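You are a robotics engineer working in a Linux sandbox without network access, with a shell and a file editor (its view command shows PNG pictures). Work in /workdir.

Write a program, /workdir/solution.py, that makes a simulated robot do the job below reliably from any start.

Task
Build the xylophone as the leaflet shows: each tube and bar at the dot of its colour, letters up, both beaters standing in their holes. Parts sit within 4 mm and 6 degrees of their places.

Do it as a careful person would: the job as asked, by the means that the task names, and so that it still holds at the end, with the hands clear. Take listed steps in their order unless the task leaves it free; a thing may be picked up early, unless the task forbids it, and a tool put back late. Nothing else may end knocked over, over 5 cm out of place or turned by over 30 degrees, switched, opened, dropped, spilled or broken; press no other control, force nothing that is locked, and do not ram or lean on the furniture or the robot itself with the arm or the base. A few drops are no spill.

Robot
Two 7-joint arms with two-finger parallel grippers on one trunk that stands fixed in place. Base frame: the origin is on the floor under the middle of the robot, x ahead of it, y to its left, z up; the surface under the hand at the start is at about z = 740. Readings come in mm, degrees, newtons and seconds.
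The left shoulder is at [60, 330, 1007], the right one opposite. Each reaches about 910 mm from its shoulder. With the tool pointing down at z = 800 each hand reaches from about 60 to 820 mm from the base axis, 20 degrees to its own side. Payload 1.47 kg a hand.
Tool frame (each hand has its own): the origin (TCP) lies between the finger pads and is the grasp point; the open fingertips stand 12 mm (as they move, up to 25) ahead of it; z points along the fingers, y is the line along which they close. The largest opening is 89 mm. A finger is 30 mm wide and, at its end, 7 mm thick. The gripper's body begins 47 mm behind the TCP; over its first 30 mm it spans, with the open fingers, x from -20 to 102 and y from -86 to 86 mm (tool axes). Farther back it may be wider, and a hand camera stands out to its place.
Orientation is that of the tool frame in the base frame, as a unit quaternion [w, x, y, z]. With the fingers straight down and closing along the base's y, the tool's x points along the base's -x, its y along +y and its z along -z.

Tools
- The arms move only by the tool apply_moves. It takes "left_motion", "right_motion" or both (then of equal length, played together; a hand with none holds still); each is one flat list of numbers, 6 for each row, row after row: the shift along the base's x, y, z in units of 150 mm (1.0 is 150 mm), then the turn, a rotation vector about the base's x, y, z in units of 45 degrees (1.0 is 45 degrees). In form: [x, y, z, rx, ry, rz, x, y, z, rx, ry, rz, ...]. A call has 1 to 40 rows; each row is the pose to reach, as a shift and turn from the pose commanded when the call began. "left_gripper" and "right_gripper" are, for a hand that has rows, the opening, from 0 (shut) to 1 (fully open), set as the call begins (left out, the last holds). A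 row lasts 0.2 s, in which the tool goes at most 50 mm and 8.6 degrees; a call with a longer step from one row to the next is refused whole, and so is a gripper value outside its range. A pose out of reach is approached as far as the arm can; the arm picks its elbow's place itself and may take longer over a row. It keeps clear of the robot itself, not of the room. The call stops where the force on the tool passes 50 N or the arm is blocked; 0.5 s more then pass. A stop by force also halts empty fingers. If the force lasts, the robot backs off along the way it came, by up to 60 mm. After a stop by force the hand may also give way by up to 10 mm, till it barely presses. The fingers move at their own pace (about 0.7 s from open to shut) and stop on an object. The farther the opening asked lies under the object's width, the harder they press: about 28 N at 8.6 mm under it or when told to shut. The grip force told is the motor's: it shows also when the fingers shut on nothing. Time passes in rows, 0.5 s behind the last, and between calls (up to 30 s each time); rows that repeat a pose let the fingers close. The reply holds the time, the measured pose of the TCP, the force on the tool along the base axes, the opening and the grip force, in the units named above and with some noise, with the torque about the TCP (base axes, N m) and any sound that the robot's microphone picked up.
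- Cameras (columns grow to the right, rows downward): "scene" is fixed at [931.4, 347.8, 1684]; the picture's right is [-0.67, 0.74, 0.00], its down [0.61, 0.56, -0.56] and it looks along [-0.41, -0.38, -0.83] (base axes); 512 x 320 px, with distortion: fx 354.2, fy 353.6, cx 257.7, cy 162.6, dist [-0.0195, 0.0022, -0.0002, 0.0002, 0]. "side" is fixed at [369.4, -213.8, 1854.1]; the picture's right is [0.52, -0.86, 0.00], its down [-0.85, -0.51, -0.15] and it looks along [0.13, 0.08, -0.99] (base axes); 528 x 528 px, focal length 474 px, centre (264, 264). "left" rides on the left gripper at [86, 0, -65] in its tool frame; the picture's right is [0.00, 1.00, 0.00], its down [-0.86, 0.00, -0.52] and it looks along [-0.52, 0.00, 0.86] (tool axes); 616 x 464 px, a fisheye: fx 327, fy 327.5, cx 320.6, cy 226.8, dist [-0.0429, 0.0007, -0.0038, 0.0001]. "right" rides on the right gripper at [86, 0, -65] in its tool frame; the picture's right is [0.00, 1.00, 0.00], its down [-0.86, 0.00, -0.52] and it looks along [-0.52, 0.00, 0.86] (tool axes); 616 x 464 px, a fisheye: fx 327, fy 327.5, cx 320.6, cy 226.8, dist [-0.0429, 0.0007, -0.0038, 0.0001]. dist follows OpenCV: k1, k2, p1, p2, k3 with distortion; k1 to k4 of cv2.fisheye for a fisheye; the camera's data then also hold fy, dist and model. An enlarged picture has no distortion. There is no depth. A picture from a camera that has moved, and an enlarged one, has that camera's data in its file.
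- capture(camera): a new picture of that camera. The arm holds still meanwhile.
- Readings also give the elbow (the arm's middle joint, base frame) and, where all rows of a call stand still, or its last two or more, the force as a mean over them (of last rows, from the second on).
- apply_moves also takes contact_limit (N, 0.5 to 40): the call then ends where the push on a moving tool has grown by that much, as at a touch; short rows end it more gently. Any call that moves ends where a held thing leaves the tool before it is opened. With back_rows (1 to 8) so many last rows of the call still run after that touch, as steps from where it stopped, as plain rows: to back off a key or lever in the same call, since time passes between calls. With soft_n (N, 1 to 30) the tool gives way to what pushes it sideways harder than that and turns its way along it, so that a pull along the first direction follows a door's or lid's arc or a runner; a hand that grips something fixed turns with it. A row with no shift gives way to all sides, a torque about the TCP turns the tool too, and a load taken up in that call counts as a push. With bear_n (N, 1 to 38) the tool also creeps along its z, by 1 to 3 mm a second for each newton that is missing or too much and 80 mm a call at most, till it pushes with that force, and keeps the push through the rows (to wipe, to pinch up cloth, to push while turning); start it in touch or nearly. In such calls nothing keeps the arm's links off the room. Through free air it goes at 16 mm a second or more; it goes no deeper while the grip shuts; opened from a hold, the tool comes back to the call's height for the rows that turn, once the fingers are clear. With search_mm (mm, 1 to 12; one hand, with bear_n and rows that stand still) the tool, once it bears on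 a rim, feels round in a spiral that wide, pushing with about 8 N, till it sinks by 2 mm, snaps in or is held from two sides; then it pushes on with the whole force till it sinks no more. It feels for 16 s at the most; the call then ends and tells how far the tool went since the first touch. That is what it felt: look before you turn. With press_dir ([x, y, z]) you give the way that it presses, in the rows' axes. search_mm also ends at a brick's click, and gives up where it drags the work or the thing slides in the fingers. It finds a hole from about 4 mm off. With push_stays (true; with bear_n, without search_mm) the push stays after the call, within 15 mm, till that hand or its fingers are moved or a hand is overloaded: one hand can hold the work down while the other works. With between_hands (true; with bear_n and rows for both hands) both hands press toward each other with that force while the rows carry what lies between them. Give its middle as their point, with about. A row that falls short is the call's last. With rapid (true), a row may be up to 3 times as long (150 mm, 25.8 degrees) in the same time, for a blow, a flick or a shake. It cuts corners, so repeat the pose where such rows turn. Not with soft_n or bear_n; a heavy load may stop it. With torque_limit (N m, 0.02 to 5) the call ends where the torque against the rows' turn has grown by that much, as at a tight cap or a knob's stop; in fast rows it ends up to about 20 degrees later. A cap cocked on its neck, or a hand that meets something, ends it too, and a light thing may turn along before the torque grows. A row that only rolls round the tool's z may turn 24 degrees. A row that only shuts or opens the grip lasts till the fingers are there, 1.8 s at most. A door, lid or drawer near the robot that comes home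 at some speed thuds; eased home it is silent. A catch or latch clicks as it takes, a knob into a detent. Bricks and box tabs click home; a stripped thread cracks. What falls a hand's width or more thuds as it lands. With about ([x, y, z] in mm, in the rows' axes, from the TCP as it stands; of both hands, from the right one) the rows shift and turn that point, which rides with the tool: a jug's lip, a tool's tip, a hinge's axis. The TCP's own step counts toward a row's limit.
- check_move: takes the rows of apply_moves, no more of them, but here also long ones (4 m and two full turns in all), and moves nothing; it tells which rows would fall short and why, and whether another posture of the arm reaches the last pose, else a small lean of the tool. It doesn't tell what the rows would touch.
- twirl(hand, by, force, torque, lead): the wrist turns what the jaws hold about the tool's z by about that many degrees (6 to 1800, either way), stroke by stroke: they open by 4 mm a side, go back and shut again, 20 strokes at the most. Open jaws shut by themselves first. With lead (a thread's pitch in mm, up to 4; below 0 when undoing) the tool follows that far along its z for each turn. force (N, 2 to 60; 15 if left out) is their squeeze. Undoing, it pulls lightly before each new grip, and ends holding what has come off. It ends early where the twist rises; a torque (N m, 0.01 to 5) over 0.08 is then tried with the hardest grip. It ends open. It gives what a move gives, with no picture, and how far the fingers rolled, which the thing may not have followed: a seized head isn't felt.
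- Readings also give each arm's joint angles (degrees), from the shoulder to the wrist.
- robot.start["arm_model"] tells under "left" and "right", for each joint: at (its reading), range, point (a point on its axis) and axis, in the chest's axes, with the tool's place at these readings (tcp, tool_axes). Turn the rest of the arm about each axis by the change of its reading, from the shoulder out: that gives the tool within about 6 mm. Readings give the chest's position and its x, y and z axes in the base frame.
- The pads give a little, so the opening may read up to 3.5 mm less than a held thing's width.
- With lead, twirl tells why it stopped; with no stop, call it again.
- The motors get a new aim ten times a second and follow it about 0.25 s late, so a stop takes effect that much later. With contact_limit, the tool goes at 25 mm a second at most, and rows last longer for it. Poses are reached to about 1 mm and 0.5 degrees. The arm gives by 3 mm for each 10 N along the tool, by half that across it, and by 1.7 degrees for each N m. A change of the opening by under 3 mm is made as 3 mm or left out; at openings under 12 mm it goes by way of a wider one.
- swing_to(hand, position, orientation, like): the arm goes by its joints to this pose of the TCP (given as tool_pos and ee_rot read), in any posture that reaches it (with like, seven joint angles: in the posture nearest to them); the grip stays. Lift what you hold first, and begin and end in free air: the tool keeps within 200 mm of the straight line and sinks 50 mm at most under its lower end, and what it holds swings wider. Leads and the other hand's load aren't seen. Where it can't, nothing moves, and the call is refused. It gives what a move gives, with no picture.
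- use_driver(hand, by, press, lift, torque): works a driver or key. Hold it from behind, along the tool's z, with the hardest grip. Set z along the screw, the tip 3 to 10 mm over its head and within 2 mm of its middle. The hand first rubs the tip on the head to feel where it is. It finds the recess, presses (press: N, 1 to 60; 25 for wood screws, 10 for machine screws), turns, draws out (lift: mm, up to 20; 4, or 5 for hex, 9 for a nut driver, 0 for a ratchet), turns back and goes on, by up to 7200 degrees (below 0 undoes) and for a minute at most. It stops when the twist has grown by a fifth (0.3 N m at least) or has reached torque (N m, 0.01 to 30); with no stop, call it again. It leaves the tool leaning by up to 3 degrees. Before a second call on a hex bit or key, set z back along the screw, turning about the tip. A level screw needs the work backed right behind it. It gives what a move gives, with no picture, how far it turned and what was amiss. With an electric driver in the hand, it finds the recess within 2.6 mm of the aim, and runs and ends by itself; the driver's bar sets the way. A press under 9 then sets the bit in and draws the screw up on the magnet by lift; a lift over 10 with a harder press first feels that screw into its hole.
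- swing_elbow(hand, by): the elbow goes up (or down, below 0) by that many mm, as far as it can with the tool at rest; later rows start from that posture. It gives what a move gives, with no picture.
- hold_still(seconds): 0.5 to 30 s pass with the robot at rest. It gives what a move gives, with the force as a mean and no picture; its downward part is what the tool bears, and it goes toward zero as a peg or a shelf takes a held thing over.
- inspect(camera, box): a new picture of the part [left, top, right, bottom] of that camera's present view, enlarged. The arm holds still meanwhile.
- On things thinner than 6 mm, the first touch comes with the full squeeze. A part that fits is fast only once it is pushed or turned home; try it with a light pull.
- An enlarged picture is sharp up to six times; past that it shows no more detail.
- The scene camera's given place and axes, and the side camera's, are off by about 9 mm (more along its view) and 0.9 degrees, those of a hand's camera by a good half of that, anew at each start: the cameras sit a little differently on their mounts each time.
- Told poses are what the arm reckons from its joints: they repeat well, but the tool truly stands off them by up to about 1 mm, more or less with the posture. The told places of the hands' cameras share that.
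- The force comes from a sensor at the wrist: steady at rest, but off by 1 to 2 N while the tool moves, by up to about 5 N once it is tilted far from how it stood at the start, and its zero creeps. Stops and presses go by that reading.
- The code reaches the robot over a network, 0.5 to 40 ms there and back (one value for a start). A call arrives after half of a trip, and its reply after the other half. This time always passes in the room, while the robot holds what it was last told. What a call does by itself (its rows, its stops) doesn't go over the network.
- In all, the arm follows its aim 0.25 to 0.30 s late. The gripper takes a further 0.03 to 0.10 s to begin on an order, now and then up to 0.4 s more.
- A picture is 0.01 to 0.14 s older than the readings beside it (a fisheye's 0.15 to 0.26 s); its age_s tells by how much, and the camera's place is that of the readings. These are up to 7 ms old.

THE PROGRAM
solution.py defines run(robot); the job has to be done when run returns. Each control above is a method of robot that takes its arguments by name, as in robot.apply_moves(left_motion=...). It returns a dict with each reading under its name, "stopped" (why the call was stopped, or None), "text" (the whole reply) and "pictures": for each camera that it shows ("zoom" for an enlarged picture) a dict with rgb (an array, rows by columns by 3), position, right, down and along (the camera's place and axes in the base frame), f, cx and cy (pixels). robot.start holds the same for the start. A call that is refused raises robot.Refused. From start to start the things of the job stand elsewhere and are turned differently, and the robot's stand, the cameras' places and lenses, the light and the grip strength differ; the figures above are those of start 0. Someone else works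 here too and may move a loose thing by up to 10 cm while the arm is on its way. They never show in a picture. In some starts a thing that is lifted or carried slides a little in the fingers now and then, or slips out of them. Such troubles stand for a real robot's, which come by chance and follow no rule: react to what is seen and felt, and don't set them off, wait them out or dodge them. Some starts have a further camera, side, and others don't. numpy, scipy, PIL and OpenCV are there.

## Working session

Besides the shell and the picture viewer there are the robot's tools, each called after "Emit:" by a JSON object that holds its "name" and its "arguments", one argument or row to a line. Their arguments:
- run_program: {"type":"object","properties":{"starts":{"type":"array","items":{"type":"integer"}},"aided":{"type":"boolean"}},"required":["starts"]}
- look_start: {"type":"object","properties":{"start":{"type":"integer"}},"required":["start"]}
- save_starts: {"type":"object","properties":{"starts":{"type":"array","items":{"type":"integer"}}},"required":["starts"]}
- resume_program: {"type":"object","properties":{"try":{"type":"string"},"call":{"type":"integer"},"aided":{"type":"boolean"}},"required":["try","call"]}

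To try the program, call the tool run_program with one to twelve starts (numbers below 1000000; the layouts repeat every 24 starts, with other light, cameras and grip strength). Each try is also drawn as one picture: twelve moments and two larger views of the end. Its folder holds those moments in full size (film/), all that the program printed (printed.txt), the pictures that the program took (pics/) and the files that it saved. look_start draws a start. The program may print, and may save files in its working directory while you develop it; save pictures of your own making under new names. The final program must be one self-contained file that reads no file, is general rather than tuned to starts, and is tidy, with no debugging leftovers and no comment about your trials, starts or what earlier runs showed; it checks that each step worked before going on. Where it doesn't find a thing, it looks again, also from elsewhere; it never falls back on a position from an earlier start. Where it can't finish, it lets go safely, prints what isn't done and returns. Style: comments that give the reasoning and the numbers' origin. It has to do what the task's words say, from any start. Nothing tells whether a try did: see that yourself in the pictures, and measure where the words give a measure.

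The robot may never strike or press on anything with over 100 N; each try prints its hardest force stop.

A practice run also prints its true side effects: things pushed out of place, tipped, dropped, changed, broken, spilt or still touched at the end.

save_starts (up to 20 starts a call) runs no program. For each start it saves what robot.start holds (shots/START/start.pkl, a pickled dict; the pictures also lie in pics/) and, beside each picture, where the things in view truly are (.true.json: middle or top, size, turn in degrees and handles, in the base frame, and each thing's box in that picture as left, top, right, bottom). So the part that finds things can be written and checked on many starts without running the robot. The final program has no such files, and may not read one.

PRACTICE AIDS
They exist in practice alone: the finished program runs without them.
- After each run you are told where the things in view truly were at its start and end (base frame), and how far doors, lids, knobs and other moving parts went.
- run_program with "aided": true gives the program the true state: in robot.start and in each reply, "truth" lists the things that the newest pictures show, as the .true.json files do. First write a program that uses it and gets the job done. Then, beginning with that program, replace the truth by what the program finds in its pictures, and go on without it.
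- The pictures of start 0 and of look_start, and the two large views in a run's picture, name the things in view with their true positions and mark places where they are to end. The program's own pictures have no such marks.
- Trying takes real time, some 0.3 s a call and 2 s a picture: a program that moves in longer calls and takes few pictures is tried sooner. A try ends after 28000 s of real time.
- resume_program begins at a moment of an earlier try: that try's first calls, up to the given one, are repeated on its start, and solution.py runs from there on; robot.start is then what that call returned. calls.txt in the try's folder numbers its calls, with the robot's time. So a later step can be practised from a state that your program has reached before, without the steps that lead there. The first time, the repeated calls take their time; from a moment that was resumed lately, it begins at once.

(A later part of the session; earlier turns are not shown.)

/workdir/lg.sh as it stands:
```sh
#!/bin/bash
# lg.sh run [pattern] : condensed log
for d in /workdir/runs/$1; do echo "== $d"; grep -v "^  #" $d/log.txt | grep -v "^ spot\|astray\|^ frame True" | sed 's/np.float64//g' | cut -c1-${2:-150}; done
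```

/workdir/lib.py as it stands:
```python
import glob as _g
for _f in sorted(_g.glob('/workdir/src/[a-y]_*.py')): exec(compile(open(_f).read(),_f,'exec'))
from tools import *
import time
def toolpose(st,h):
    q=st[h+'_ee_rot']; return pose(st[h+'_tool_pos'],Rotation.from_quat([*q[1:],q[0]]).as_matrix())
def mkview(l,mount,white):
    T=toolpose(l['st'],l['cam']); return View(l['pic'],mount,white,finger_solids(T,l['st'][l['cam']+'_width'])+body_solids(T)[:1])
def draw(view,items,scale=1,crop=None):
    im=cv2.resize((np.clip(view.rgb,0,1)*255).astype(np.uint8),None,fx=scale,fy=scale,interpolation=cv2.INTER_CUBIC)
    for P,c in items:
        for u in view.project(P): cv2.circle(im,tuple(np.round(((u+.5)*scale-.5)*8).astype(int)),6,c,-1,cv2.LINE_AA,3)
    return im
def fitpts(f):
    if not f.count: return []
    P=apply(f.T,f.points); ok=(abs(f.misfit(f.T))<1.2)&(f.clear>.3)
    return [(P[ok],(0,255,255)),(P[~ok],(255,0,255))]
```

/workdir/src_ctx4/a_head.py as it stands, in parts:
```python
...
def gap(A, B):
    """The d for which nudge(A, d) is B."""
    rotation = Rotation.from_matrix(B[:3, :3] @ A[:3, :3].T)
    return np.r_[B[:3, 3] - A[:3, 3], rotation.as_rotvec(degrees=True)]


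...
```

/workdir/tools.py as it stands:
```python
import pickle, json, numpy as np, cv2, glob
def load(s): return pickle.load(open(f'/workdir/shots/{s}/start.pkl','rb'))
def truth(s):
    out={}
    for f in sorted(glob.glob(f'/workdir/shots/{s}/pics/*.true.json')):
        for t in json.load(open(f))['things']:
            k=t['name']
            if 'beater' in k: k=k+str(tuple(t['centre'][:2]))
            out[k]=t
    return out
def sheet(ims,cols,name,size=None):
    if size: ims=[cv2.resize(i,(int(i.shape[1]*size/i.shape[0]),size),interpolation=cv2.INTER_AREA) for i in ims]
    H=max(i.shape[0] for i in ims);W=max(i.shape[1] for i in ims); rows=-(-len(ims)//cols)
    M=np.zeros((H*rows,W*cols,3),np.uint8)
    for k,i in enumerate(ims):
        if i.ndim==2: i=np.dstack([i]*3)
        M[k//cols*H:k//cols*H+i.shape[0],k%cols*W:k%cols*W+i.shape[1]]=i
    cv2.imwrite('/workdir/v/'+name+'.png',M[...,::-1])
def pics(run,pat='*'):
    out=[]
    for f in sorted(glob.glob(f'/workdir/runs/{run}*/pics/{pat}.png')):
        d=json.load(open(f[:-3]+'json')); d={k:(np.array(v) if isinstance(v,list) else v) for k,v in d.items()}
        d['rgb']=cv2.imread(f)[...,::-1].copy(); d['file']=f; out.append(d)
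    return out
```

Emit:
{"name": "run_program", "arguments": {
  "starts": [45,34,25,30,24,35,47,39]
}}

```text
start 45: the program ran to its end; ended at 2534 s after 918 calls; force stops 0; side effects: none; picture: runs/016_start45/film.png
truly, at the start (base frame, mm): xylophone frame middle [571.0, -19.0, 810.0], turned 75.0 degrees; red resonator middle [722.0, 380.0, 783.0], turned -41.0 degrees; red bar middle [581.0, -330.0, 760.0], turned 180.0 degrees; orange resonator middle [495.0, 245.0, 783.0], turned -90.0 degrees; orange bar middle [755.0, -330.0, 760.0], turned 180.0 degrees; yellow resonator middle [635.0, 245.0, 779.0], turned -90.0 degrees; yellow bar middle [465.0, -330.0, 760.0], turned 180.0 degrees; green resonator middle [565.0, 325.0, 774.0], turned -90.0 degrees; green bar middle [639.0, -330.0, 760.0], turned 180.0 degrees; blue resonator middle [495.0, 325.0, 771.0], turned -90.0 degrees; blue bar middle [523.0, -330.0, 760.0], turned 180.0 degrees; purple resonator middle [718.0, 189.0, 761.0], turned -5.0 degrees; purple bar middle [697.0, -330.0, 760.0], turned 180.0 degrees; xylophone beater middle [707.0, 327.0, 838.0], turned -90.0 degrees; xylophone beater middle [705.0, 245.0, 838.0], turned -90.0 degrees; recorder head joint middle [529.0, 597.0, 763.0], turned -90.0 degrees
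truly, at the end (base frame, mm): xylophone frame middle [571.0, -19.0, 810.0], turned 75.0 degrees; red resonator middle [536.0, -153.0, 809.0], turned 11.0 degrees; red bar middle [537.0, -152.0, 865.0], turned -105.0 degrees; orange resonator middle [548.0, -108.0, 814.0], turned -104.0 degrees; orange bar middle [546.0, -108.0, 865.0], turned -104.0 degrees; yellow resonator middle [559.0, -64.0, 818.0], turned 150.0 degrees; yellow bar middle [559.0, -65.0, 865.0], turned 75.0 degrees; green resonator middle [571.0, -19.0, 823.0], turned -135.0 degrees; green bar middle [571.0, -19.0, 865.0], turned -105.0 degrees; blue resonator middle [582.0, 26.0, 826.0], turned -89.0 degrees; blue bar middle [582.0, 26.0, 865.0], turned -105.0 degrees; purple resonator middle [594.0, 70.0, 830.0], turned 106.0 degrees; purple bar middle [594.0, 70.0, 865.0], turned -105.0 degrees; xylophone beater middle [572.0, 135.0, 883.0], turned -89.0 degrees; xylophone beater middle [641.0, 114.0, 883.0], turned -89.0 degrees; recorder foot joint middle [529.0, 480.0, 762.0], turned -90.0 degrees
yellow tube: the left arm was stopped: stopped in row 4 (left hand): the held thing left the tool
yellow tube: it wasn't found
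solution.py:269: RuntimeWarning: divide by zero encountered in scalar divide
  spread = np.degrees(np.arccos(min(1.0, radius / norm(eye[:2]))))
yellow tube: it couldn't be seen clearly
yellow tube: it couldn't be seen clearly
purple tube: the fingers met something on the way down
purple tube: the fingers met something on the way down
yellow tube: it wasn't found
The xylophone is built.

start 34: the program ran to its end; ended at 638 s after 443 calls; force stops 0; side effects: none; picture: runs/016_start34/film.png
truly, at the start (base frame, mm): xylophone frame middle [653.0, -35.0, 810.0], turned -92.0 degrees; red resonator middle [639.0, 320.0, 788.0], turned -88.0 degrees; red bar middle [581.0, -330.0, 760.0], turned 180.0 degrees; orange resonator middle [486.0, 145.0, 778.0], turned -64.0 degrees; orange bar middle [789.0, -363.0, 753.0], turned -5.0 degrees; yellow resonator middle [642.0, 240.0, 779.0], turned -88.0 degrees; yellow bar middle [465.0, -330.0, 760.0], turned 180.0 degrees; green resonator middle [569.0, 318.0, 774.0], turned -88.0 degrees; green bar middle [639.0, -330.0, 760.0], turned 180.0 degrees; blue resonator middle [588.0, 375.0, 766.0], turned -8.0 degrees; blue bar middle [523.0, -330.0, 760.0], turned 180.0 degrees; purple resonator middle [572.0, 238.0, 766.0], turned -88.0 degrees; purple bar middle [697.0, -330.0, 760.0], turned 180.0 degrees; xylophone beater middle [711.0, 324.0, 838.0], turned -88.0 degrees; xylophone beater middle [711.0, 242.0, 838.0], turned -88.0 degrees; tube board middle [600.0, 279.0, 762.0], turned -88.0 degrees
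truly, at the end (base frame, mm): xylophone frame middle [652.0, -35.0, 810.0], turned -92.0 degrees; red resonator middle [656.0, 103.0, 809.0], turned -106.0 degrees; red bar middle [658.0, 103.0, 865.0], turned 88.0 degrees; orange resonator middle [655.0, 56.0, 814.0], turned -52.0 degrees; orange bar middle [657.0, 58.0, 865.0], turned 88.0 degrees; yellow resonator middle [653.0, 12.0, 818.0], turned -92.0 degrees; yellow bar middle [654.0, 11.0, 865.0], turned -92.0 degrees; green resonator middle [653.0, -35.0, 823.0], turned -92.0 degrees; green bar middle [652.0, -34.0, 865.0], turned 88.0 degrees; blue resonator middle [650.0, -81.0, 826.0], turned -28.0 degrees; blue bar middle [651.0, -80.0, 865.0], turned -92.0 degrees; purple resonator middle [649.0, -126.0, 830.0], turned -2.0 degrees; purple bar middle [650.0, -127.0, 865.0], turned -91.0 degrees; xylophone beater middle [611.0, -180.0, 883.0], turned -90.0 degrees; xylophone beater middle [683.0, -183.0, 882.0], turned -120.0 degrees; recorder foot joint middle [530.0, 480.0, 762.0], turned -90.0 degrees
orange bar: the fingers shut to 0 mm, not 34
The xylophone is built.

start 25: the program ran to its end; ended at 839 s after 496 calls; force stops 0; side effects: none; picture: runs/016_start25/film.png
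truly, at the start (base frame, mm): xylophone frame middle [607.0, 10.0, 810.0], turned 17.0 degrees; red resonator middle [635.0, 325.0, 788.0], turned -90.0 degrees; red bar middle [581.0, -330.0, 760.0], turned -180.0 degrees; orange resonator middle [495.0, 245.0, 783.0], turned -90.0 degrees; orange bar middle [786.0, -350.0, 758.0], turned 21.0 degrees; yellow resonator middle [614.0, 178.0, 774.0], turned -179.0 degrees; yellow bar middle [465.0, -330.0, 760.0], turned -180.0 degrees; green resonator middle [446.0, 193.0, 769.0], turned 45.0 degrees; green bar middle [639.0, -330.0, 760.0], turned -180.0 degrees; blue resonator middle [445.0, 379.0, 766.0], turned 26.0 degrees; blue bar middle [523.0, -330.0, 760.0], turned -180.0 degrees; purple resonator middle [560.0, 184.0, 761.0], turned -13.0 degrees; purple bar middle [697.0, -330.0, 760.0], turned -180.0 degrees; xylophone beater middle [705.0, 325.0, 837.0], turned -90.0 degrees; xylophone beater middle [705.0, 245.0, 837.0], turned -90.0 degrees; recorder middle joint middle [467.0, 555.0, 760.0], turned -90.0 degrees
truly, at the end (base frame, mm): xylophone frame middle [607.0, 10.0, 810.0], turned 17.0 degrees; red resonator middle [475.0, -31.0, 809.0], turned -132.0 degrees; red bar middle [476.0, -31.0, 865.0], turned -163.0 degrees; orange resonator middle [519.0, -17.0, 814.0], turned -132.0 degrees; orange bar middle [520.0, -17.0, 865.0], turned -163.0 degrees; yellow resonator middle [563.0, -4.0, 818.0], turned 167.0 degrees; yellow bar middle [565.0, -4.0, 865.0], turned -163.0 degrees; green resonator middle [607.0, 9.0, 823.0], turned 34.0 degrees; green bar middle [608.0, 10.0, 865.0], turned -163.0 degrees; blue resonator middle [651.0, 23.0, 826.0], turned -3.0 degrees; blue bar middle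 [650.0, 23.0, 865.0], turned -163.0 degrees; purple resonator middle [695.0, 37.0, 830.0], turned -13.0 degrees; purple bar middle [695.0, 36.0, 865.0], turned -164.0 degrees; xylophone beater middle [759.0, 20.0, 883.0], turned -147.0 degrees; xylophone beater middle [738.0, 86.0, 882.0], turned -102.0 degrees; recorder foot joint middle [529.0, 480.0, 762.0], turned -90.0 degrees
orange bar: the fingers shut to 0 mm, not 34
purple bar: it can't be put there as it is held
Not in place: red bar, orange bar, yellow bar, blue bar

start 30: the program ran to its end; ended at 1194 s after 838 calls; force stops 0; side effects: none; picture: runs/016_start30/film.png
truly, at the start (base frame, mm): xylophone frame middle [674.0, -23.0, 810.0], turned -69.0 degrees; red resonator middle [635.0, 325.0, 788.0], turned -90.0 degrees; red bar middle [581.0, -330.0, 760.0], turned 180.0 degrees; orange resonator middle [493.0, 150.0, 778.0], turned 168.0 degrees; orange bar middle [755.0, -330.0, 760.0], turned 180.0 degrees; yellow resonator middle [635.0, 245.0, 779.0], turned -90.0 degrees; yellow bar middle [469.0, -280.0, 758.0], turned 4.0 degrees; green resonator middle [565.0, 325.0, 774.0], turned -90.0 degrees; green bar middle [639.0, -330.0, 760.0], turned 180.0 degrees; blue resonator middle [548.0, 381.0, 766.0], turned -9.0 degrees; blue bar middle [523.0, -330.0, 760.0], turned 180.0 degrees; purple resonator middle [565.0, 245.0, 766.0], turned -90.0 degrees; purple bar middle [697.0, -330.0, 760.0], turned 180.0 degrees; xylophone beater middle [707.0, 326.0, 838.0], turned -90.0 degrees; xylophone beater middle [705.0, 244.0, 838.0], turned -90.0 degrees; recorder head joint middle [530.0, 597.0, 763.0], turned -90.0 degrees
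truly, at the end (base frame, mm): xylophone frame middle [674.0, -23.0, 810.0], turned -69.0 degrees; red resonator middle [625.0, 106.0, 809.0], turned -99.0 degrees; red bar middle [625.0, 107.0, 865.0], turned 111.0 degrees; orange resonator middle [640.0, 63.0, 814.0], turned -27.0 degrees; orange bar middle [642.0, 62.0, 865.0], turned 111.0 degrees; yellow resonator middle [657.0, 20.0, 818.0], turned -83.0 degrees; yellow bar middle [658.0, 19.0, 865.0], turned 111.0 degrees; green resonator middle [675.0, -22.0, 823.0], turned 142.0 degrees; green bar middle [675.0, -23.0, 865.0], turned 111.0 degrees; blue resonator middle [692.0, -65.0, 826.0], turned -21.0 degrees; blue bar middle [691.0, -66.0, 865.0], turned 111.0 degrees; purple resonator middle [708.0, -108.0, 830.0], turned -22.0 degrees; purple bar middle [708.0, -109.0, 865.0], turned 111.0 degrees; xylophone beater middle [760.0, -149.0, 883.0], turned -115.0 degrees; xylophone beater middle [696.0, -174.0, 883.0], turned -115.0 degrees; recorder foot joint middle [530.0, 480.0, 762.0], turned -90.0 degrees
orange tube: the left arm was stopped: stopped in row 4 (left hand): the held thing left the tool
orange tube: the fingers met something on the way down
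red bar: it doesn't go in
Not in place: red bar, orange bar

start 24: the program ran to its end; ended at 553 s after 370 calls; force stops 0; side effects: none; picture: runs/016_start24/film.png
truly, at the start (base frame, mm): xylophone frame middle [599.0, -98.0, 810.0], turned 172.0 degrees; red resonator middle [635.0, 275.0, 788.0], turned -90.0 degrees; red bar middle [564.0, -357.0, 760.0], turned 176.0 degrees; orange resonator middle [513.0, 97.0, 778.0], turned 161.0 degrees; orange bar middle [745.0, -377.0, 760.0], turned -180.0 degrees; yellow resonator middle [635.0, 195.0, 779.0], turned -90.0 degrees; yellow bar middle [455.0, -379.0, 760.0], turned -180.0 degrees; green resonator middle [588.0, 329.0, 769.0], turned -123.0 degrees; green bar middle [629.0, -378.0, 760.0], turned -180.0 degrees; blue resonator middle [495.0, 275.0, 771.0], turned -90.0 degrees; blue bar middle [513.0, -379.0, 760.0], turned -180.0 degrees; purple resonator middle [647.0, 112.0, 761.0], turned -58.0 degrees; purple bar middle [687.0, -377.0, 760.0], turned -180.0 degrees; xylophone beater middle [707.0, 276.0, 838.0], turned -90.0 degrees; xylophone beater middle [705.0, 195.0, 838.0], turned -90.0 degrees; tube board middle [595.0, 235.0, 762.0], turned -90.0 degrees
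truly, at the end (base frame, mm): xylophone frame middle [599.0, -98.0, 810.0], turned 172.0 degrees; red resonator middle [735.0, -117.0, 809.0], turned -99.0 degrees; red bar middle [736.0, -115.0, 865.0], turned 172.0 degrees; orange resonator middle [690.0, -110.0, 814.0], turned -173.0 degrees; orange bar middle [690.0, -110.0, 865.0], turned 173.0 degrees; yellow resonator middle [644.0, -104.0, 818.0], turned -98.0 degrees; yellow bar middle [644.0, -104.0, 865.0], turned 172.0 degrees; green resonator middle [598.0, -97.0, 823.0], turned -128.0 degrees; green bar middle [599.0, -97.0, 865.0], turned 172.0 degrees; blue resonator middle [553.0, -92.0, 826.0], turned -98.0 degrees; blue bar middle [554.0, -90.0, 865.0], turned 172.0 degrees; purple resonator middle [508.0, -86.0, 830.0], turned -81.0 degrees; purple bar middle [509.0, -85.0, 865.0], turned 172.0 degrees; xylophone beater middle [449.0, -113.0, 882.0], turned -113.0 degrees; xylophone beater middle [458.0, -43.0, 883.0], turned -98.0 degrees; recorder middle joint middle [467.0, 505.0, 760.0], turned -90.0 degrees
The xylophone is built.

start 35: the program ran to its end; ended at 3543 s after 1569 calls; force stops 0; side effects: bar yellow on the floor; picture: runs/016_start35/film.png
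truly, at the start (base frame, mm): xylophone frame middle [658.0, 49.0, 810.0], turned 15.0 degrees; red resonator middle [705.0, 429.0, 788.0], turned -92.0 degrees; red bar middle [629.0, -225.0, 760.0], turned -179.0 degrees; orange resonator middle [641.0, 281.0, 778.0], turned -69.0 degrees; orange bar middle [813.0, -255.0, 760.0], turned -13.0 degrees; yellow resonator middle [736.0, 233.0, 774.0], turned -153.0 degrees; yellow bar middle [513.0, -226.0, 760.0], turned -179.0 degrees; green resonator middle [635.0, 432.0, 774.0], turned -92.0 degrees; green bar middle [687.0, -225.0, 760.0], turned -179.0 degrees; blue resonator middle [566.0, 434.0, 771.0], turned -92.0 degrees; blue bar middle [571.0, -226.0, 760.0], turned -179.0 degrees; purple resonator middle [581.0, 247.0, 761.0], turned 105.0 degrees; purple bar middle [745.0, -224.0, 760.0], turned -179.0 degrees; xylophone beater middle [775.0, 426.0, 837.0], turned -92.0 degrees; xylophone beater middle [772.0, 346.0, 837.0], turned -92.0 degrees; recorder middle joint middle [517.0, 655.0, 760.0], turned -90.0 degrees
truly, at the end (base frame, mm): xylophone frame middle [650.0, 61.0, 810.0], turned 9.0 degrees; red resonator middle [515.0, 38.0, 809.0], turned -135.0 degrees; red bar middle [513.0, 39.0, 865.0], turned -170.0 degrees; orange resonator middle [559.0, 45.0, 814.0], turned -97.0 degrees; orange bar middle [559.0, 47.0, 865.0], turned 10.0 degrees; yellow resonator middle [606.0, 53.0, 818.0], turned 169.0 degrees; yellow bar middle [617.0, -518.0, 7.0], turned 68.0 degrees; green resonator middle [651.0, 60.0, 823.0], turned -133.0 degrees; green bar middle [651.0, 60.0, 865.0], turned -171.0 degrees; blue resonator middle [695.0, 69.0, 826.0], turned -124.0 degrees; blue bar middle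 [696.0, 68.0, 865.0], turned -171.0 degrees; purple resonator middle [740.0, 76.0, 830.0], turned 91.0 degrees; purple bar middle [568.0, 187.0, 747.0], turned -65.0 degrees; xylophone beater middle [803.0, 53.0, 883.0], turned -36.0 degrees; xylophone beater middle [791.0, 123.0, 882.0], turned -127.0 degrees; recorder foot joint middle [579.0, 580.0, 762.0], turned -90.0 degrees
yellow bar: the fingers met something on the way down
yellow bar: the fingers met something on the way down
yellow bar: the frame isn't seen where it was
yellow bar: the frame isn't seen where it was
yellow bar: the frame isn't seen where it was
yellow bar: the frame isn't seen where it was
yellow bar: it doesn't go in
yellow bar: it doesn't go in
yellow bar: it wasn't found
yellow bar: it wasn't found
yellow bar: it wasn't found
purple bar: the fingers met something on the way down
purple bar: the fingers met something on the way down
purple bar: the fingers met something on the way down
purple bar: it couldn't be seen clearly
purple bar: the fingers met something on the way down
purple bar: the fingers met something on the way down
purple bar: the fingers met something on the way down
purple bar: the frame isn't seen where it was
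purple bar: the frame isn't seen where it was
purple bar: the frame isn't seen where it was
purple bar: the frame isn't seen where it was
purple bar: the frame isn't seen where it was
purple bar: the left arm was stopped: stopped in row 16 (left hand): the held thing left the tool
Not in place: red bar, orange bar, yellow bar, green bar, blue bar, purple bar, beater 1, beater 2

start 47: the program ran to its end; ended at 876 s after 550 calls; force stops 0; side effects: none; picture: runs/016_start47/film.png
truly, at the start (base frame, mm): xylophone frame middle [670.0, -29.0, 810.0], turned -180.0 degrees; red resonator middle [685.0, 275.0, 788.0], turned -90.0 degrees; red bar middle [638.0, -357.0, 760.0], turned 176.0 degrees; orange resonator middle [599.0, 117.0, 778.0], turned -122.0 degrees; orange bar middle [829.0, -303.0, 757.0], turned 5.0 degrees; yellow resonator middle [535.0, 91.0, 774.0], turned -158.0 degrees; yellow bar middle [523.0, -350.0, 760.0], turned 176.0 degrees; green resonator middle [515.0, 329.0, 769.0], turned -49.0 degrees; green bar middle [696.0, -361.0, 760.0], turned 176.0 degrees; blue resonator middle [639.0, 331.0, 766.0], turned -79.0 degrees; blue bar middle [581.0, -354.0, 760.0], turned 176.0 degrees; purple resonator middle [732.0, 98.0, 761.0], turned -30.0 degrees; purple bar middle [754.0, -364.0, 760.0], turned 176.0 degrees; xylophone beater middle [755.0, 275.0, 838.0], turned -90.0 degrees; xylophone beater middle [755.0, 195.0, 837.0], turned -90.0 degrees; recorder head joint middle [580.0, 547.0, 763.0], turned -90.0 degrees
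truly, at the end (base frame, mm): xylophone frame middle [670.0, -29.0, 810.0], turned -180.0 degrees; red resonator middle [807.0, -29.0, 809.0], turned -133.0 degrees; red bar middle [809.0, -29.0, 865.0], turned -180.0 degrees; orange resonator middle [761.0, -29.0, 814.0], turned -150.0 degrees; orange bar middle [761.0, -30.0, 865.0], turned 0.0 degrees; yellow resonator middle [716.0, -29.0, 818.0], turned -6.0 degrees; yellow bar middle [717.0, -29.0, 865.0], turned -180.0 degrees; green resonator middle [669.0, -29.0, 823.0], turned -58.0 degrees; green bar middle [671.0, -30.0, 865.0], turned 180.0 degrees; blue resonator middle [624.0, -29.0, 826.0], turned -87.0 degrees; blue bar middle [624.0, -30.0, 865.0], turned -179.0 degrees; purple resonator middle [579.0, -29.0, 830.0], turned -58.0 degrees; purple bar middle [579.0, -29.0, 865.0], turned 180.0 degrees; xylophone beater middle [524.0, -66.0, 882.0], turned -104.0 degrees; xylophone beater middle [521.0, 7.0, 883.0], turned -88.0 degrees; recorder middle joint middle [517.0, 505.0, 760.0], turned -90.0 degrees
yellow tube: the left arm was stopped: stopped in row 7 (left hand): the held thing left the tool
yellow tube: the fingers met something on the way down
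yellow tube: it couldn't be seen clearly
Not in place: green bar, purple bar

start 39: the program ran to its end; ended at 564 s after 387 calls; force stops 0; side effects: none; picture: runs/016_start39/film.png
truly, at the start (base frame, mm): xylophone frame middle [639.0, -58.0, 810.0], turned 155.0 degrees; red resonator middle [713.0, 332.0, 783.0], turned -58.0 degrees; red bar middle [641.0, -309.0, 757.0], turned 0.0 degrees; orange resonator middle [545.0, 195.0, 783.0], turned -90.0 degrees; orange bar middle [816.0, -381.0, 760.0], turned 178.0 degrees; yellow resonator middle [586.0, 139.0, 774.0], turned -129.0 degrees; yellow bar middle [526.0, -372.0, 760.0], turned 178.0 degrees; green resonator middle [615.0, 275.0, 774.0], turned -90.0 degrees; green bar middle [700.0, -378.0, 760.0], turned 178.0 degrees; blue resonator middle [525.0, 331.0, 766.0], turned -115.0 degrees; blue bar middle [584.0, -374.0, 760.0], turned 178.0 degrees; purple resonator middle [615.0, 195.0, 766.0], turned -90.0 degrees; purple bar middle [758.0, -379.0, 760.0], turned 178.0 degrees; xylophone beater middle [757.0, 276.0, 838.0], turned -90.0 degrees; xylophone beater middle [755.0, 194.0, 838.0], turned -90.0 degrees; recorder head joint middle [580.0, 547.0, 763.0], turned -90.0 degrees
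truly, at the end (base frame, mm): xylophone frame middle [639.0, -58.0, 810.0], turned 155.0 degrees; red resonator middle [764.0, -117.0, 809.0], turned -72.0 degrees; red bar middle [764.0, -117.0, 865.0], turned 155.0 degrees; orange resonator middle [722.0, -97.0, 814.0], turned -101.0 degrees; orange bar middle [723.0, -98.0, 865.0], turned 155.0 degrees; yellow resonator middle [681.0, -77.0, 818.0], turned -123.0 degrees; yellow bar middle [681.0, -79.0, 865.0], turned 155.0 degrees; green resonator middle [639.0, -58.0, 823.0], turned -115.0 degrees; green bar middle [640.0, -59.0, 865.0], turned 155.0 degrees; blue resonator middle [597.0, -38.0, 826.0], turned -145.0 degrees; blue bar middle [598.0, -38.0, 865.0], turned 154.0 degrees; purple resonator middle [556.0, -19.0, 830.0], turned -118.0 degrees; purple bar middle [557.0, -19.0, 865.0], turned 155.0 degrees; xylophone beater middle [521.0, 37.0, 883.0], turned -86.0 degrees; xylophone beater middle [493.0, -27.0, 883.0], turned -116.0 degrees; recorder middle joint middle [517.0, 505.0, 760.0], turned -90.0 degrees
The xylophone is built.
```

```bash
cd /workdir && ./lg.sh 016_start35 130 | awk '/INSTALL red bar/{f=1} f' | head -90; grep CAL runs/016_start35/log.txt
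```

```text
INSTALL red bar call 174 cpu 29
 close v38 1.0 [630 -225 767] 
 PICK 2.4 r az-90 tilt31 lean-1 open 48 direct
 grip v39 1.00/90 [0.7 -1 -0.3 -0.7 -0.1 0] 
 grip v40 0.99/90 [0.4 -0.6 0 -0.3 -0.2 -0.3] 
 peck in az-75 tilt31 lean-1
 let go [525 14 872] tilt 0
 CHECK v41 red bar 0.99 [-0.6 -0.2 -0.3 0 0.1 -0.3] 
INSTALL orange bar call 197 cpu 30
 close v42 0.94 [813 -255 766] 
 PICK 5.8 r az76 tilt31 lean6 open 49 direct
 grip v43 0.82/89 [0.6 -0.4 -1.2 0 1.3 -0.7] 
 grip v44 0.85/88 [0.1 0.3 -0.5 -0.2 -0.3 -0.1] 
 peck in az104 tilt30 lean6
 let go [570 25 882] tilt 0
 CHECK v45 orange bar 0.81 [-1.3 -0.2 -0.5 0.1 0.4 -0.1] 
INSTALL yellow bar call 218 cpu 31
 close v46 1.0 [513 -226 766] 
 PICK 2.8 r az90 tilt30 lean0 open 48 direct
 grip v47 0.96/85 [-0.5 0.1 -0.6 -0.2 0.5 0] 
 grip v48 0.97/85 [0 0 0 -0.2 0 0.1] 
 peck in az105 tilt31 lean-0
 let go [614 36 880] tilt 0
 CHECK v49 yellow bar 0.98 [-1.4 -0.4 -0.2 -0.9 0.1 -0.8] 
INSTALL green bar call 239 cpu 32
 close v50 0.99 [687 -224 765] 
 PICK 3.4 r az90 tilt30 lean2 open 48 direct
 grip v51 0.98/81 [0.7 0.4 -2.7 0.5 1.5 0.4] 
 grip v52 0.98/81 [0 -0.2 -0.2 -0.1 0 -0.2] 
 peck in az104 tilt30 lean1
 let go [659 48 882] tilt 0
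 CHECK v53 green bar 0.97 [0.8 0.2 -2.1 -0.7 -1.1 -0.3] 
INSTALL blue bar call 260 cpu 33
 close v54 0.99 [571 -226 766] 
 PICK 6.3 r az90 tilt31 lean6 open 49 direct
 grip v55 0.96/81 [0.1 -0.3 -0.4 0.5 -0.3 -0.6] 
 grip v56 0.98/81 [-0.1 -0.1 0.2 -0.4 0.1 -0.3] 
 peck in az104 tilt31 lean5
 let go [702 61 880] tilt 0
 CHECK v57 blue bar 1.0 [0.3 0.8 -1.6 -0.5 0.4 -0.4] 
INSTALL purple bar call 281 cpu 36
 close v58 0.98 [746 -225 767] 
 PICK 10.2 r az90 tilt31 lean14 open 51 direct
 grip v59 0.97/99 [-0.3 -0.5 0.4 -1.2 -0.6 -1] 
 grip v60 0.98/99 [-0.2 -0.1 0.4 0 -0.4 0] 
 peck in az104 tilt32 lean21
 let go [747 71 886] tilt 7
 CHECK v61 purple bar 0.98 [1.2 0.2 -0.2 -0.5 1.1 -0.2] 
INSTALL beater 1 call 302 cpu 39
 close v62 0.98 [772 345 917] 
 PICK 1.5 l az-0 tilt24 lean0 open 40 direct
 grip v63 1.00/25 [0.7 0.9 -1.2 0 0 0] 
 tip v64 [0 0 0 0.5 -0.4 0.2] sup 0.73 socket 0.60 [0 0] 
 grip v65 0.86/25 [0.3 0 -0.2 0 0 0] 
 tip v66 [0 0 0 -0.3 0.1 -0.1] sup 0.90 socket 0.88 [-0.5 -1.4] 
 peck in az-15 tilt24 lean0
 let go [791 117 964] tilt 0
 CHECK v67 beater 1 0.95 [-2 -0.8 1.7 0 0 0] 
INSTALL beater 2 call 326 cpu 40
 close v68 1.0 [775 425 919] 
 PICK 3.1 l az-30 tilt61 lean0 open 40 direct
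   TEXT ['left hand out of reach, approached as far as the arm can: row 5 (row 5: the arm is stretched; short by 17.0 mm and 2.0 d
 grip v69 0.96/26 [-0.2 0.5 -0.7 0 0 0] 
 tip v70 [0 0 0 0.2 -0.2 0.3] sup 0.75 socket 0.00 [0 0] 
   TEXT ['left hand out of reach, approached as far as the arm can: row 2 (row 2: the arm is stretched; short by 15.0 mm and 2.0 d
 grip v71 1.00/26 [0.1 0 0.1 0 0 0] 
 tip v72 [0 0 0 0 0 0] sup 0.74 socket 0.00 [0 0] 
   TEXT ['left hand out of reach, approached as far as the arm can: row 2 (row 2: the arm is stretched; short by 15.0 mm and 2.0 d
 grip v73 0.96/27 [0.5 0.1 0.1 0 0 0] 
 tip v74 [0 0 0 0 -0.1 0] sup 0.78 socket 0.00 [0 0] 
   TEXT ['left hand out of reach, approached as far as the arm can: row 2 (row 2: the arm is stretched; short by 15.0 mm and 2.0 d
 grip v75 0.96/26 [-0.2 0.3 -0.2 0 0 0] 
 tip v76 [0 0 0 0 0 0] sup 0.77 socket 0.00 [0 0] 
   TEXT ['left hand out of reach, approached as far as the arm can: row 2 (row 2: the arm is stretched; short by 13.0 mm and 1.0 d
 grip v77 0.96/26 [0 0 0.1 0 0 0] 
 tip v78 [0 0 0 0 0 0] sup 0.77 socket 0.00 [0 0] 
   TEXT ['left hand out of reach, approached as far as the arm can: row 2 (row 2: the arm is stretched; short by 13.0 mm and 1.0 d
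 grip v79 0.96/26 [0.1 -0.1 0.3 0 0 0] 
 tip v80 [0 0 0 0 0.1 0] sup 0.78 socket 0.00 [0 0] 
   TEXT ['left hand out of reach, approached as far as the arm can: row 2 (row 2: the arm is stretched; short by 13.0 mm and 1.0 d
 grip v81 1.00/26 [-0.3 -0.2 -0.2 0 0 0] 
 tip v82 [0 0 0 0 -0.1 0.1] sup 0.76 socket 0.00 [0 0] 
   TEXT ['left hand out of reach, approached as far as the arm can: row 2 (row 2: the arm is stretched; short by 13.0 mm and 1.0 d
 grip v83 1.00/26 [0 -0.1 0 0 0 0] 
 tip v84 [0 0 0 0 0 0] sup 0.78 socket 0.00 [0 0] 
   TEXT ['left hand out of reach, approached as far as the arm can: row 1 (row 1: the arm is stretched; short by 38.0 mm and 2.0 d
   TEXT ['left hand out of reach, approached as far as the arm can: row 1 (row 1: the arm is stretched; short by 38.0 mm and 2.0 d
   TEXT ['left hand out of reach, approached as far as the arm can: row 5 (row 5: the arm is stretched; short by 4.0 mm and 0.0 de
   TEXT ['left hand out of reach, approached as far as the arm can: row 6 (row 6: the arm is stretched; short by 3.0 mm and 0.0 de
   TEXT ['left hand out of reach, approached as far as the arm can: row 5 (row 5: the arm is stretched; short by 4.0 mm and 0.0 de
CAL right [5.6 1.6 0.54 0.18 0.35 0.7] frame [658.4 48.8 838] 14.5
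CAL left [-0.22 5.74 -1.35 -0.44 -0.07 -0.35] frame [658.4 48.5 838] 15.4
```

```bash
cd /workdir && ./lg.sh 016_start35 130 | grep -v "TEXT\|^ tip\|^ grip" | awk '/INSTALL beater 2/{f=1} f' | head -70;  awk '/INSTALL beater 2/{f=1} f' runs/016_start35/log.txt | grep "^  #" | head -12 | cut -c1-200
```

```text
INSTALL beater 2 call 326 cpu 40
 close v68 1.0 [775 425 919] 
 PICK 3.1 l az-30 tilt61 lean0 open 40 direct
 peck in az12 tilt61 lean0
 let go [763 78 1045] tilt 0
 CHECK-NO v85 beater 2 0.0 [0 0 0 0 0 0] 
 close v86 0.6 False 
 SPOT v87 beater 2 0.65 [866 -63 913] 
 close v88 0.47 False 
 SPOT v87 beater 2 0.61 [968 -164 754] 
 close v89 0.19 False 
 SPOT v90 beater 2 0.85 [867 193 749] 
 close v91 0.8 [864 193 747] 
 close v92 0.68 [864 191 752] 
 DRAG 38.7 l az-51 tilt50 lean0 [-88 21 0]
 close v93 1.0 [850 191 753] 
 close v94 0.83 [850 188 753] 
 DRAG 36.0 l az-54 tilt50 lean0 [-90 -9 0]
 close v95 0.75 [823 202 766] 
 close v96 0.98 [834 190 755] 
 close v97 0.99 [835 188 753] 
 close v98 0.9 [834 188 751] 
 DRAG 33.9 l az-50 tilt50 lean0 [-88 20 0]
 close v99 0.93 [826 185 751] 
 close v100 0.57 False 
 SPOT v101 beater 2 0.94 [827 186 748] 
 close v102 0.93 [827 185 746] 
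 close v103 0.72 [825 186 751] 
 DRAG 30.7 l az-52 tilt50 lean0 [-87 23 0]
 close v104 0.94 [820 185 752] 
 close v105 1.0 [820 185 753] 
 close v106 0.98 [820 185 754] 
 PICK 8.0 l az99 tilt-15 lean14 open 40 direct
 peck in az15 tilt72 lean0
 let go [808 50 964] tilt 0
 CHECK v111 beater 2 1.0 [-0.4 1.7 0 0 0 0] 
 CHECK-NO v112 red bar 0.95 [-1.8 5 -0.6 0.8 0 -0.1] 
 CHECK-NO v112 orange bar 0.98 [-2.5 4 -0.2 0.9 -0.3 0] 
 CHECK-NO v112 yellow bar 1.0 [-2 3.8 0.1 0.2 0 -0.6] 
 frame False 0.49 83 [0 0 0 0 0 0]
 CHECK v113 green bar 1.0 [-0.4 3.1 -0.6 0.3 -0.6 -0.1] 
 frame False 0.49 83 [0 0 0 0 0 0]
 CHECK-NO v113 blue bar 0.99 [-1.5 3.7 -2 1 -0.6 -0.2] 
 frame False 0.49 83 [0 0 0 0 0 0]
 CHECK-NO v113 purple bar 0.98 [-0.7 2.9 -2.6 1 0 0.6] 
 CHECK v114 beater 1 1.0 [-1.9 4 -0.9 0 0 0] 
 CHECK v114 beater 2 1.0 [-2.1 4 -0.9 0 0 0] 
INSTALL red bar call 495 cpu 86
 CHECK v115 red bar 0.87 [-1.4 2.9 0.5 1 0.6 0.1] 
 close v115 0.99 [527 8 872] 
INSTALL orange bar call 498 cpu 87
 CHECK-NO v116 orange bar 0.92 [-2.7 4.9 1 0.5 -0.1 -0.1] 
 close v116 0.93 [568 25 873] 
 DRAG 16.8 l az-15 tilt-20 lean22 [-23 87 0]
 close v117 0.94 [559 46 872] 
 close v118 0.99 [559 45 872] 
 DRAG 16.1 l az-49 tilt0 lean0 [-17 88 0]
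 close v119 0.4 False 
 SPOT v120 orange bar 0.95 [560 45 872] 
 close v121 0.85 [559 45 872] 
 close v122 0.96 [560 45 871] 
 DRAG 16.0 l az-19 tilt0 lean0 [-17 88 0]
 close v123 0.7 [562 35 874] 
 close v124 0.87 [559 46 872] 
 close v125 0.94 [560 46 872] 
 DRAG 16.0 l az-49 tilt0 lean0 [-17 88 0]
 close v126 0.92 [560 46 872] 
 close v127 0.96 [560 46 872] 
 DRAG 16.1 l az-49 tilt0 lean0 [-17 88 0]
 close v128 0.93 [560 45 872] 
  #327 l apply n2  [786.4, 120.0, 1056.4] F [0.0, 0.8, -0.1] w 30.7 q [29, 46, -28, 47, 22, 66, -6] t 495.5 
  #328 l swing n0  [756.7, 435.3, 1057.0] F [0.0, 1.1, -0.2] w 30.7 q [-55, 28, 49, 96, 50, 27, -87] t 498.0 
  #329 l apply n3 {'left_gripper': 0.44} [757.5, 434.9, 980.0] F [0.1, 0.9, -0.2] w 40.1 q [-56, 36, 52, 99, 55, 20, -99] t 499.3 
  #330 VIEW 68
  #331 l apply n2 {'left_gripper': 0.44} [757.7, 435.1, 953.4] F [0.0, 0.9, -0.3] w 40.1 q [-56, 39, 52, 100, 56, 17, -102] t 500.6 
  #332 l apply n8 {'contact_limit': 6} [757.8, 434.9, 921.5] F [-0.1, 1.0, -0.1] w 40.1 q [-56, 44, 53, 100, 57, 15, -107] t 502.8 
  #333 l apply n3 {'left_gripper': 0.0} [757.8, 434.9, 921.5] F [0.0, 1.1, 0.1] w 24.0 q [-56, 44, 53, 100, 57, 15, -107] t 504.1 
  #334 l apply n5  [757.8, 434.8, 971.9] F [0.2, 1.0, -0.4] w 24.0 q [-56, 37, 51, 99, 54, 19, -99] t 505.7 
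  #335 l apply n22  [739.6, 135.1, 1071.1] F [0.1, 1.1, -0.4] w 24.0 q [4, 42, 46, 69, 91, -53, -100] t 511.5 
  #336 l apply n7  [735.5, 76.6, 1068.7] F [0.1, 0.8, -0.2] w 24.0 q [28, 63, 43, 23, 89, -66, -116] t 513.1 
  #337 VIEW 69
  #338 VIEW 70
```

```bash
cd /workdir && for s in 25 30 47 39 34 24 45; do echo == $s; grep -v "^  #" runs/016_start$s/log.txt | awk '/INSTALL beater 2/{f=1} f' | grep -v "^ tip\|^ grip\|^ spot" | awk '/CHECK.*beater 2/{f=1} f' | awk '/frame/{if($0!=p)print; p=$0; next} /CHECK /{next} {print}' | head -16 | cut -c1-110; done; python3 - <<'E'
import pickle
st=pickle.load(open('shots/11/start.pkl','rb')); print(st['arm_model']['left']['range'])
E
```

```text
== 25
 frame False 0.58 76 [0 0 0 0 0 0]
 CHECK-NO v102 orange bar 0.97 [1.6 5.6 0.7 0.4 -0.4 -0.4] 
 frame False 0.54 83 [0 0 0 0 0 0]
 CHECK-NO v102 yellow bar 1.0 [1.7 5.3 0.7 0.5 -0.6 -0.2] 
 frame True 0.95 78 [1.3 2.65 0.22 0.01 -0.02 -0.08]
 frame True 1.0 75 [0.02 0.15 -0.07 0 0 -0.05]
 frame True 1.0 75 [0 0.01 0 0 0 -0.01]
 frame True 0.88 68 [0.81 -1.43 -0.16 -0.01 0.02 -0.03]
 frame True 0.89 62 [0.04 -0.24 0.02 0 0 0.12]
INSTALL orange bar call 471 cpu 159
 frame True 0.37 14 [0 0 0 0 0 0]
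 CHECK-NO v105 orange bar 0.97 [0.9 5 0.6 0.2 0.8 -0.3] 
 close v105 0.97 [522 -16 873] 
 frame True 0.79 39 [0 0 0 0 0 0]
 close v106 0.92 [521 -21 872] 
INSTALL yellow bar call 478 cpu 179
== 30
 frame True 0.37 56 [0 0 0 0 0 0]
 CHECK-NO v104 red bar 0.94 [-4.1 -3.8 -1.1 -0.2 -0.3 1.9] 
 frame False 0.35 70 [0 0 0 0 0 0]
 CHECK-NO v104 orange bar 0.89 [-2.9 -4.2 -1.6 -0.1 0.6 2.4] 
 frame False 0.36 72 [0 0 0 0 0 0]
 CHECK-NO v104 yellow bar 0.99 [-1.3 -4.5 -1.6 -0.6 0.3 1.8] 
 frame True 0.93 87 [-1.08 -2.71 -0.1 0.01 0.01 1.72]
 frame True 0.96 75 [-0.38 -0.29 -0.12 0.01 -0.01 0.18]
 frame True 0.96 75 [-0.01 -0.01 -0.01 0 0 0]
 frame True 0.68 86 [3.03 0.39 0.08 -0.01 0.01 -0.17]
 CHECK-NO v106 beater 1 0.19 [-1.4 1.1 0.1 0 0 0] 
 frame True 0.8 70 [3.1 0 -0.03 0 0 -1.23]
INSTALL red bar call 488 cpu 69
 frame True 0.42 36 [0 0 0 0 0 0]
 CHECK-NO v107 red bar 0.99 [-6.2 -1 0 0.3 0.8 1.2] 
 close v107 0.99 [625 105 872] 
== 47
 frame False 0.6 83 [0 0 0 0 0 0]
 CHECK-NO v103 orange bar 0.95 [-1.4 -4.5 -1.9 0.3 -0.4 0.1] 
 frame True 0.63 79 [-1.45 0.43 -0.04 -0.01 0 -0.02]
 frame True 0.88 83 [0.19 -2.69 -0.01 0 0.01 0.15]
 frame True 0.88 68 [-0.04 -0.07 0 0 0 -0.06]
 frame True 0.88 68 [0 0 0 0 0 0]
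 frame True 0.93 73 [0.61 2.34 0.13 0 0 -0.25]
 frame True 0.91 65 [0.02 0.25 0 0 0 0.1]
INSTALL orange bar call 502 cpu 68
 frame True 0.72 51 [0 0 0 0 0 0]
 CHECK-NO v106 orange bar 0.97 [-2.2 -5.6 -2.3 -0.2 -0.6 0.3] 
 close v106 0.89 [761 -28 870] 
 DRAG 22.3 l az-28 tilt31 lean0 [-7 -19 0]
 close v107 0.26 False 
 SPOT v108 orange bar 0.78 [519 195 850] 
 close v109 0.81 [628 75 853] 
== 39
 frame True 0.95 75 [3.6 2.09 -0.33 0 -0.03 0.1]
 frame True 0.97 77 [0.05 0.05 -0.04 0 0 -0.01]
 frame True 0.97 77 [0 0 0 0 0 0]
 frame True 0.96 73 [-0.29 -1.27 0.09 0 0 -0.1]
 frame True 0.96 75 [0.01 -0.03 0 0 0 -0.02]
 frame True 0.96 75 [0 0 0 0 0 0]
 frame True 0.97 63 [-0.95 -1.1 0.05 0 0 0.22]
 frame True 0.98 63 [-0.05 -0.06 0 0 0 -0.04]
END call 387 cpu 47
== 34
 frame True 0.82 90 [0 -0.36 -0.01 0 0 0.13]
 frame True 0.81 94 [-0.05 -0.08 0.06 0 0 0.05]
 frame True 0.8 93 [-0.18 0.02 0 0 0 0.04]
 frame True 0.94 74 [0.68 0.48 -0.1 0 0 -0.17]
 frame True 0.94 78 [0.03 -0.01 0.01 0 0 -0.02]
 frame True 0.94 78 [-0.01 -0.01 -0.01 0 0 0.01]
 frame True 0.94 67 [1 -0.5 -0.03 0.01 0 -0.27]
 frame True 0.95 64 [0.17 -0.03 0.01 0 0 -0.06]
END call 443 cpu 54
== 24
 frame True 0.97 81 [-0.99 2.24 -0.32 0 -0.02 -0.24]
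 frame True 0.95 77 [-0.01 0.02 0.01 0 0 -0.01]
 frame True 0.95 77 [0 0 0 0 0 0]
 frame True 0.93 72 [-0.29 -0.89 0.16 0 0.01 0]
 frame True 0.96 70 [-0.01 -0.02 0 0 0 -0.01]
 frame True 0.96 70 [0 0 0 0 0 0]
 frame True 0.84 74 [0.99 -0.24 -0.13 0 -0.01 0.11]
 frame True 0.91 66 [0.03 0.07 0 0 0 0.03]
END call 370 cpu 56
== 45
 frame True 0.95 152 [0.52 1.06 0.21 0.01 -0.02 0.21]
 frame True 0.97 147 [0 0.02 0.01 0 0 0.02]
 frame True 0.94 160 [0.4 -0.18 -0.34 -0.02 0.01 -0.05]
 frame True 0.94 159 [0 0 0.01 0 0 0]
 frame True 0.94 159 [0 0 0 0 0 0]
 frame True 0.92 149 [-0.54 -1.04 0.27 0.01 0.02 -0.13]
 frame True 0.92 152 [-0.04 -0.04 -0.02 0 0 0]
INSTALL yellow tube call 748 cpu 972
 SPOT v196 yellow tube 0.72 [467 -331 842] 
 close v197 0.69 [460 -330 831] 
 SPOT v196 yellow tube 0.71 [467 -337 831] 
 close v198 0.72 [461 -325 817] 
 SPOT v199 yellow tube 0.62 [471 -343 789] 
 close v200 0.71 [462 -339 791] 
 SPOT v199 yellow tube 0.65 [469 -318 768] 
 close v201 0.66 [462 -336 768] 
[[-175.0, 175.0], [-116.0, 118.0], [-175.0, 175.0], [-3.0, 181.0], [-175.0, 175.0], [-95.0, 178.0], [-175.0, 175.0]]
```

```bash
cd /workdir && cat dbg.py | head -40; cat > fh.py <<'E'
from lib import *
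import pickle,sys
V,F=pickle.load(open(f'runs/{sys.argv[1]}/log.pkl','rb'))
T0=None; last=None
for i,v in enumerate(V):
    if v['frame'] is None: continue
    if i==12: T0=v['frame']
    if T0 is not None and int(sys.argv[2])<=i<=int(sys.argv[3]):
        d=gap(T0,v['frame']); s=f"{d[0]:.1f},{d[1]:.1f},{d[5]:.1f}"
        if s!=last: print(f"v{i}{v['side'][0]}:{s}",end='  ')
        last=s
print()
E
python3 fh.py 016_start25 13 106; python3 fh.py 016_start30 80 107;  python3 fh.py 016_start47 80 107; grep CAL runs/016_start{25,30,47}/log.txt
```

```text
from lib import *
import sys,os
PARTS=[*[Tube(i) for i in range(6)],*[Bar(i) for i in range(6)],Beater(0),Beater(1)]; BY={p.name:p for p in PARTS}; BY['frame']=Frame()
class Run:
    def __init__(s,name):
        s.dir=sorted(glob.glob(f'/workdir/runs/{name}*'))[0]; s.V,s.F=pickle.load(open(s.dir+'/log.pkl','rb'))
        s.files=sorted((f for f in glob.glob(s.dir+'/pics/*.png') if not os.path.basename(f).startswith('000')),key=lambda f:int(os.path.basename(f).split('_')[0]))
        s.files=s.files[len(s.files)-len(s.V):]
    def view(s,i):
        d=s.V[i]; pic=dict(d['pic'],rgb=cv2.imread(s.files[i])[...,::-1].copy())
        v=View(pic,d['mount'],d['white'],finger_solids(d['tool'],d['width'])+body_solids(d['tool'])[:1]); v.d=d; return v
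    def screens(s,i,name):
        d=s.V[i]; out=[] if name=='frame' or d['frame'] is None else Frame().solids(d['frame'])
        for p,(T,_) in zip(PARTS,d['parts']):
            if T is not None and p.name!=name: out+=p.solids(T)
        return out
    def job(s,i):
        import types
        st=int(s.dir.split('start')[-1].split('_')[0]); J=Job(types.SimpleNamespace(start=pickle.load(open(f'/workdir/shots/{st%24}/start.pkl','rb'))))
        d=s.V[i]; J.frame.T=d['frame']
        for p,(T,x) in zip(J.parts,d['parts']): p.T,p.seated=T,x
        for a in (J.left,J.right):
            T=d['tool'] if a.side==d['side'] else a.home; x,y,z,w=Rotation.from_matrix(T[:3,:3]).as_quat()
            a.readings.update({a.side+'_tool_pos':T[:3,3],a.side+'_ee_rot':[w,x,y,z],a.side+'_width':d['width']})
        J.arm=getattr(J,d['side']); J.grip=d['grip'] and Grip(*d['grip']); J.even[:]=d.get('even',30); J.block=[Solid(T,-h,h) for T,h in d.get('block',[])]; return J
    def best(s,i,name):
        f=[f for f in s.F if f[0]==i and f[1]==name]; return max(f,key=lambda f:f[3]*min(1,f[4]/60)) if f else None
def crop(v,fit,size=400,pad=1.25):
    uv=v.project(apply(fit.T,fit.points)); c=(uv.max(0)+uv.min(0))/2; r=max(20,(uv.max(0)-uv.min(0)).max()/2*pad); k=size/(2*r)
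    M=np.array([[k,0,size/2-k*c[0]],[0,k,size/2-k*c[1]]]); im=cv2.warpAffine((np.clip(v.rgb,0,1)*255).astype(np.uint8),M,(size,size),flags=cv2.INTER_CUBIC)
    for P,col in fitpts(fit):
        for u in v.project(P): cv2.circle(im,tuple(np.round((u@M[:,:2].T+M[:,2])*8).astype(int)),9,col,-1,cv2.LINE_AA,3)
    return im
def label(im,t): cv2.putText(im,t,(4,14),0,.45,(255,255,0),1,cv2.LINE_AA); return im
if __name__=='__main__':
    ims=[]; r=None
    for a in sys.argv[1:]:
        if ':' not in a: r=Run(a); continue
        i,name=a.split(':'); i=int(i); v=r.view(i); name=name.replace('_',' ')
        if not name: ims.append(label(draw(v,[]),a)); continue
v13l:0.0,0.0,0.0  v16l:-0.4,2.8,0.1  v17l:-0.5,1.9,0.0  v18l:-0.0,1.6,-0.1  v20l:-0.5,1.4,-0.0  v21l:0.1,1.1,-0.0  v22l:0.3,1.3,-0.0  v23l:0.2,1.2,-0.0  v24l:-0.2,2.0,0.5  v25l:0.2,1.4,0.1  v26l:-0.1,1.0,0.0  v27l:-0.2,1.4,0.0  v28l:0.2,1.1,-0.0  v30l:-0.5,0.8,-0.0  v31l:-0.2,0.6,0.0  v32l:0.4,0.1,-0.1  v34l:-0.5,0.0,-0.1  v35l:0.2,-0.1,0.0  v36l:0.8,-1.2,-0.1  v38l:0.2,-0.4,-0.1  v39l:0.1,-0.8,-0.1  v40l:-0.5,-1.3,0.0  v42l:0.4,-1.2,-0.2  v43l:0.5,-1.4,-0.1  v44r:0.5,-1.1,-0.1  v47r:1.1,-3.8,-2.4  v48r:0.4,-5.0,-2.5  v49r:0.3,-5.3,-2.4  v50r:0.1,-4.9,-2.4  v62r:2.4,-3.2,-2.5  v63r:2.1,-3.5,-2.4  v64r:3.3,-2.9,-2.4  v65r:2.5,-3.4,-2.3  v66r:4.5,-2.6,-2.4  v68r:0.4,-2.0,-2.4  v69r:-0.5,-3.1,-2.4  v70r:1.4,-2.5,-2.5  v72r:-1.1,-2.2,-2.5  v73r:-1.1,-1.9,-2.5  v74r:0.4,-1.8,-2.5  v76r:-1.7,-0.7,-2.5  v77r:-2.0,-1.1,-2.5  v78r:-1.5,-0.7,-2.4  v91l:2.7,-1.7,0.1  v92l:1.1,-1.8,0.0  v94l:1.3,-2.9,-0.1  v95l:0.8,-2.9,-0.1  v96l:1.9,-3.6,-0.1  v98l:0.3,-2.6,0.1  v99l:-0.0,-2.4,0.1  v100l:0.8,-3.0,0.2  v101l:-0.4,-4.1,0.2  v104l:0.9,-1.2,0.1  v105l:1.8,-2.9,0.1  
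v80r:4.2,-3.1,-2.0  v82r:4.3,-0.8,-2.1  v83r:3.8,-1.6,-2.2  v84r:4.6,-2.0,-2.0  v88l:5.8,-1.6,-2.0  v97l:1.2,2.2,-2.0  v106r:-0.3,-0.8,-0.1  v107l:5.9,-0.5,-1.5  
v80r:-0.1,2.1,-2.3  v81r:-0.6,1.4,-2.3  v82r:-0.5,0.9,-2.5  v83r:-0.3,1.3,-2.3  v85r:-0.7,0.7,-2.4  v86r:0.2,-0.4,-2.5  v87r:-0.4,0.7,-2.4  v90r:0.1,-0.7,-2.3  v91l:-0.5,-0.2,-2.3  v93l:0.4,0.1,-1.4  v94l:0.0,-0.5,-1.4  v95l:-0.7,4.3,-0.1  v96l:-1.0,3.8,-0.1  v97l:-0.3,4.1,-0.2  v99l:0.7,3.5,-0.1  v101l:1.6,4.5,-0.2  v102l:0.9,4.1,-0.2  v103l:1.4,4.1,-0.2  v104l:-0.0,4.6,-0.2  v105l:0.1,1.8,-0.1  v106l:0.8,4.4,-0.3  
runs/016_start25/log.txt:CAL right [1.47 -0.49 -9.29 0.28 0.58 1.88] frame [606.6 10.4 838] 15.4
runs/016_start25/log.txt:CAL left [0.07 3.28 1.49 0.07 0.21 -1.01] frame [606.8 10.7 838] 17.9
runs/016_start30/log.txt:CAL right [-1.42 -0.62 5.83 0.06 -0.28 1.27] frame [676.1 -23.9 838] -70.0
runs/016_start30/log.txt:CAL left [-1.56 5.74 6.31 -0.54 -0.12 -0.02] frame [673.4 -22.4 838] -68.1
runs/016_start47/log.txt:CAL right [-1.13 -2.75 -2.04 -0.05 0.37 0.82] frame [671.2 -28.1 838] 179.4
runs/016_start47/log.txt:CAL left [-2.27 0.74 3.94 -0.86 0.23 -1.3] frame [670.9 -29.2 838] -178.2
```

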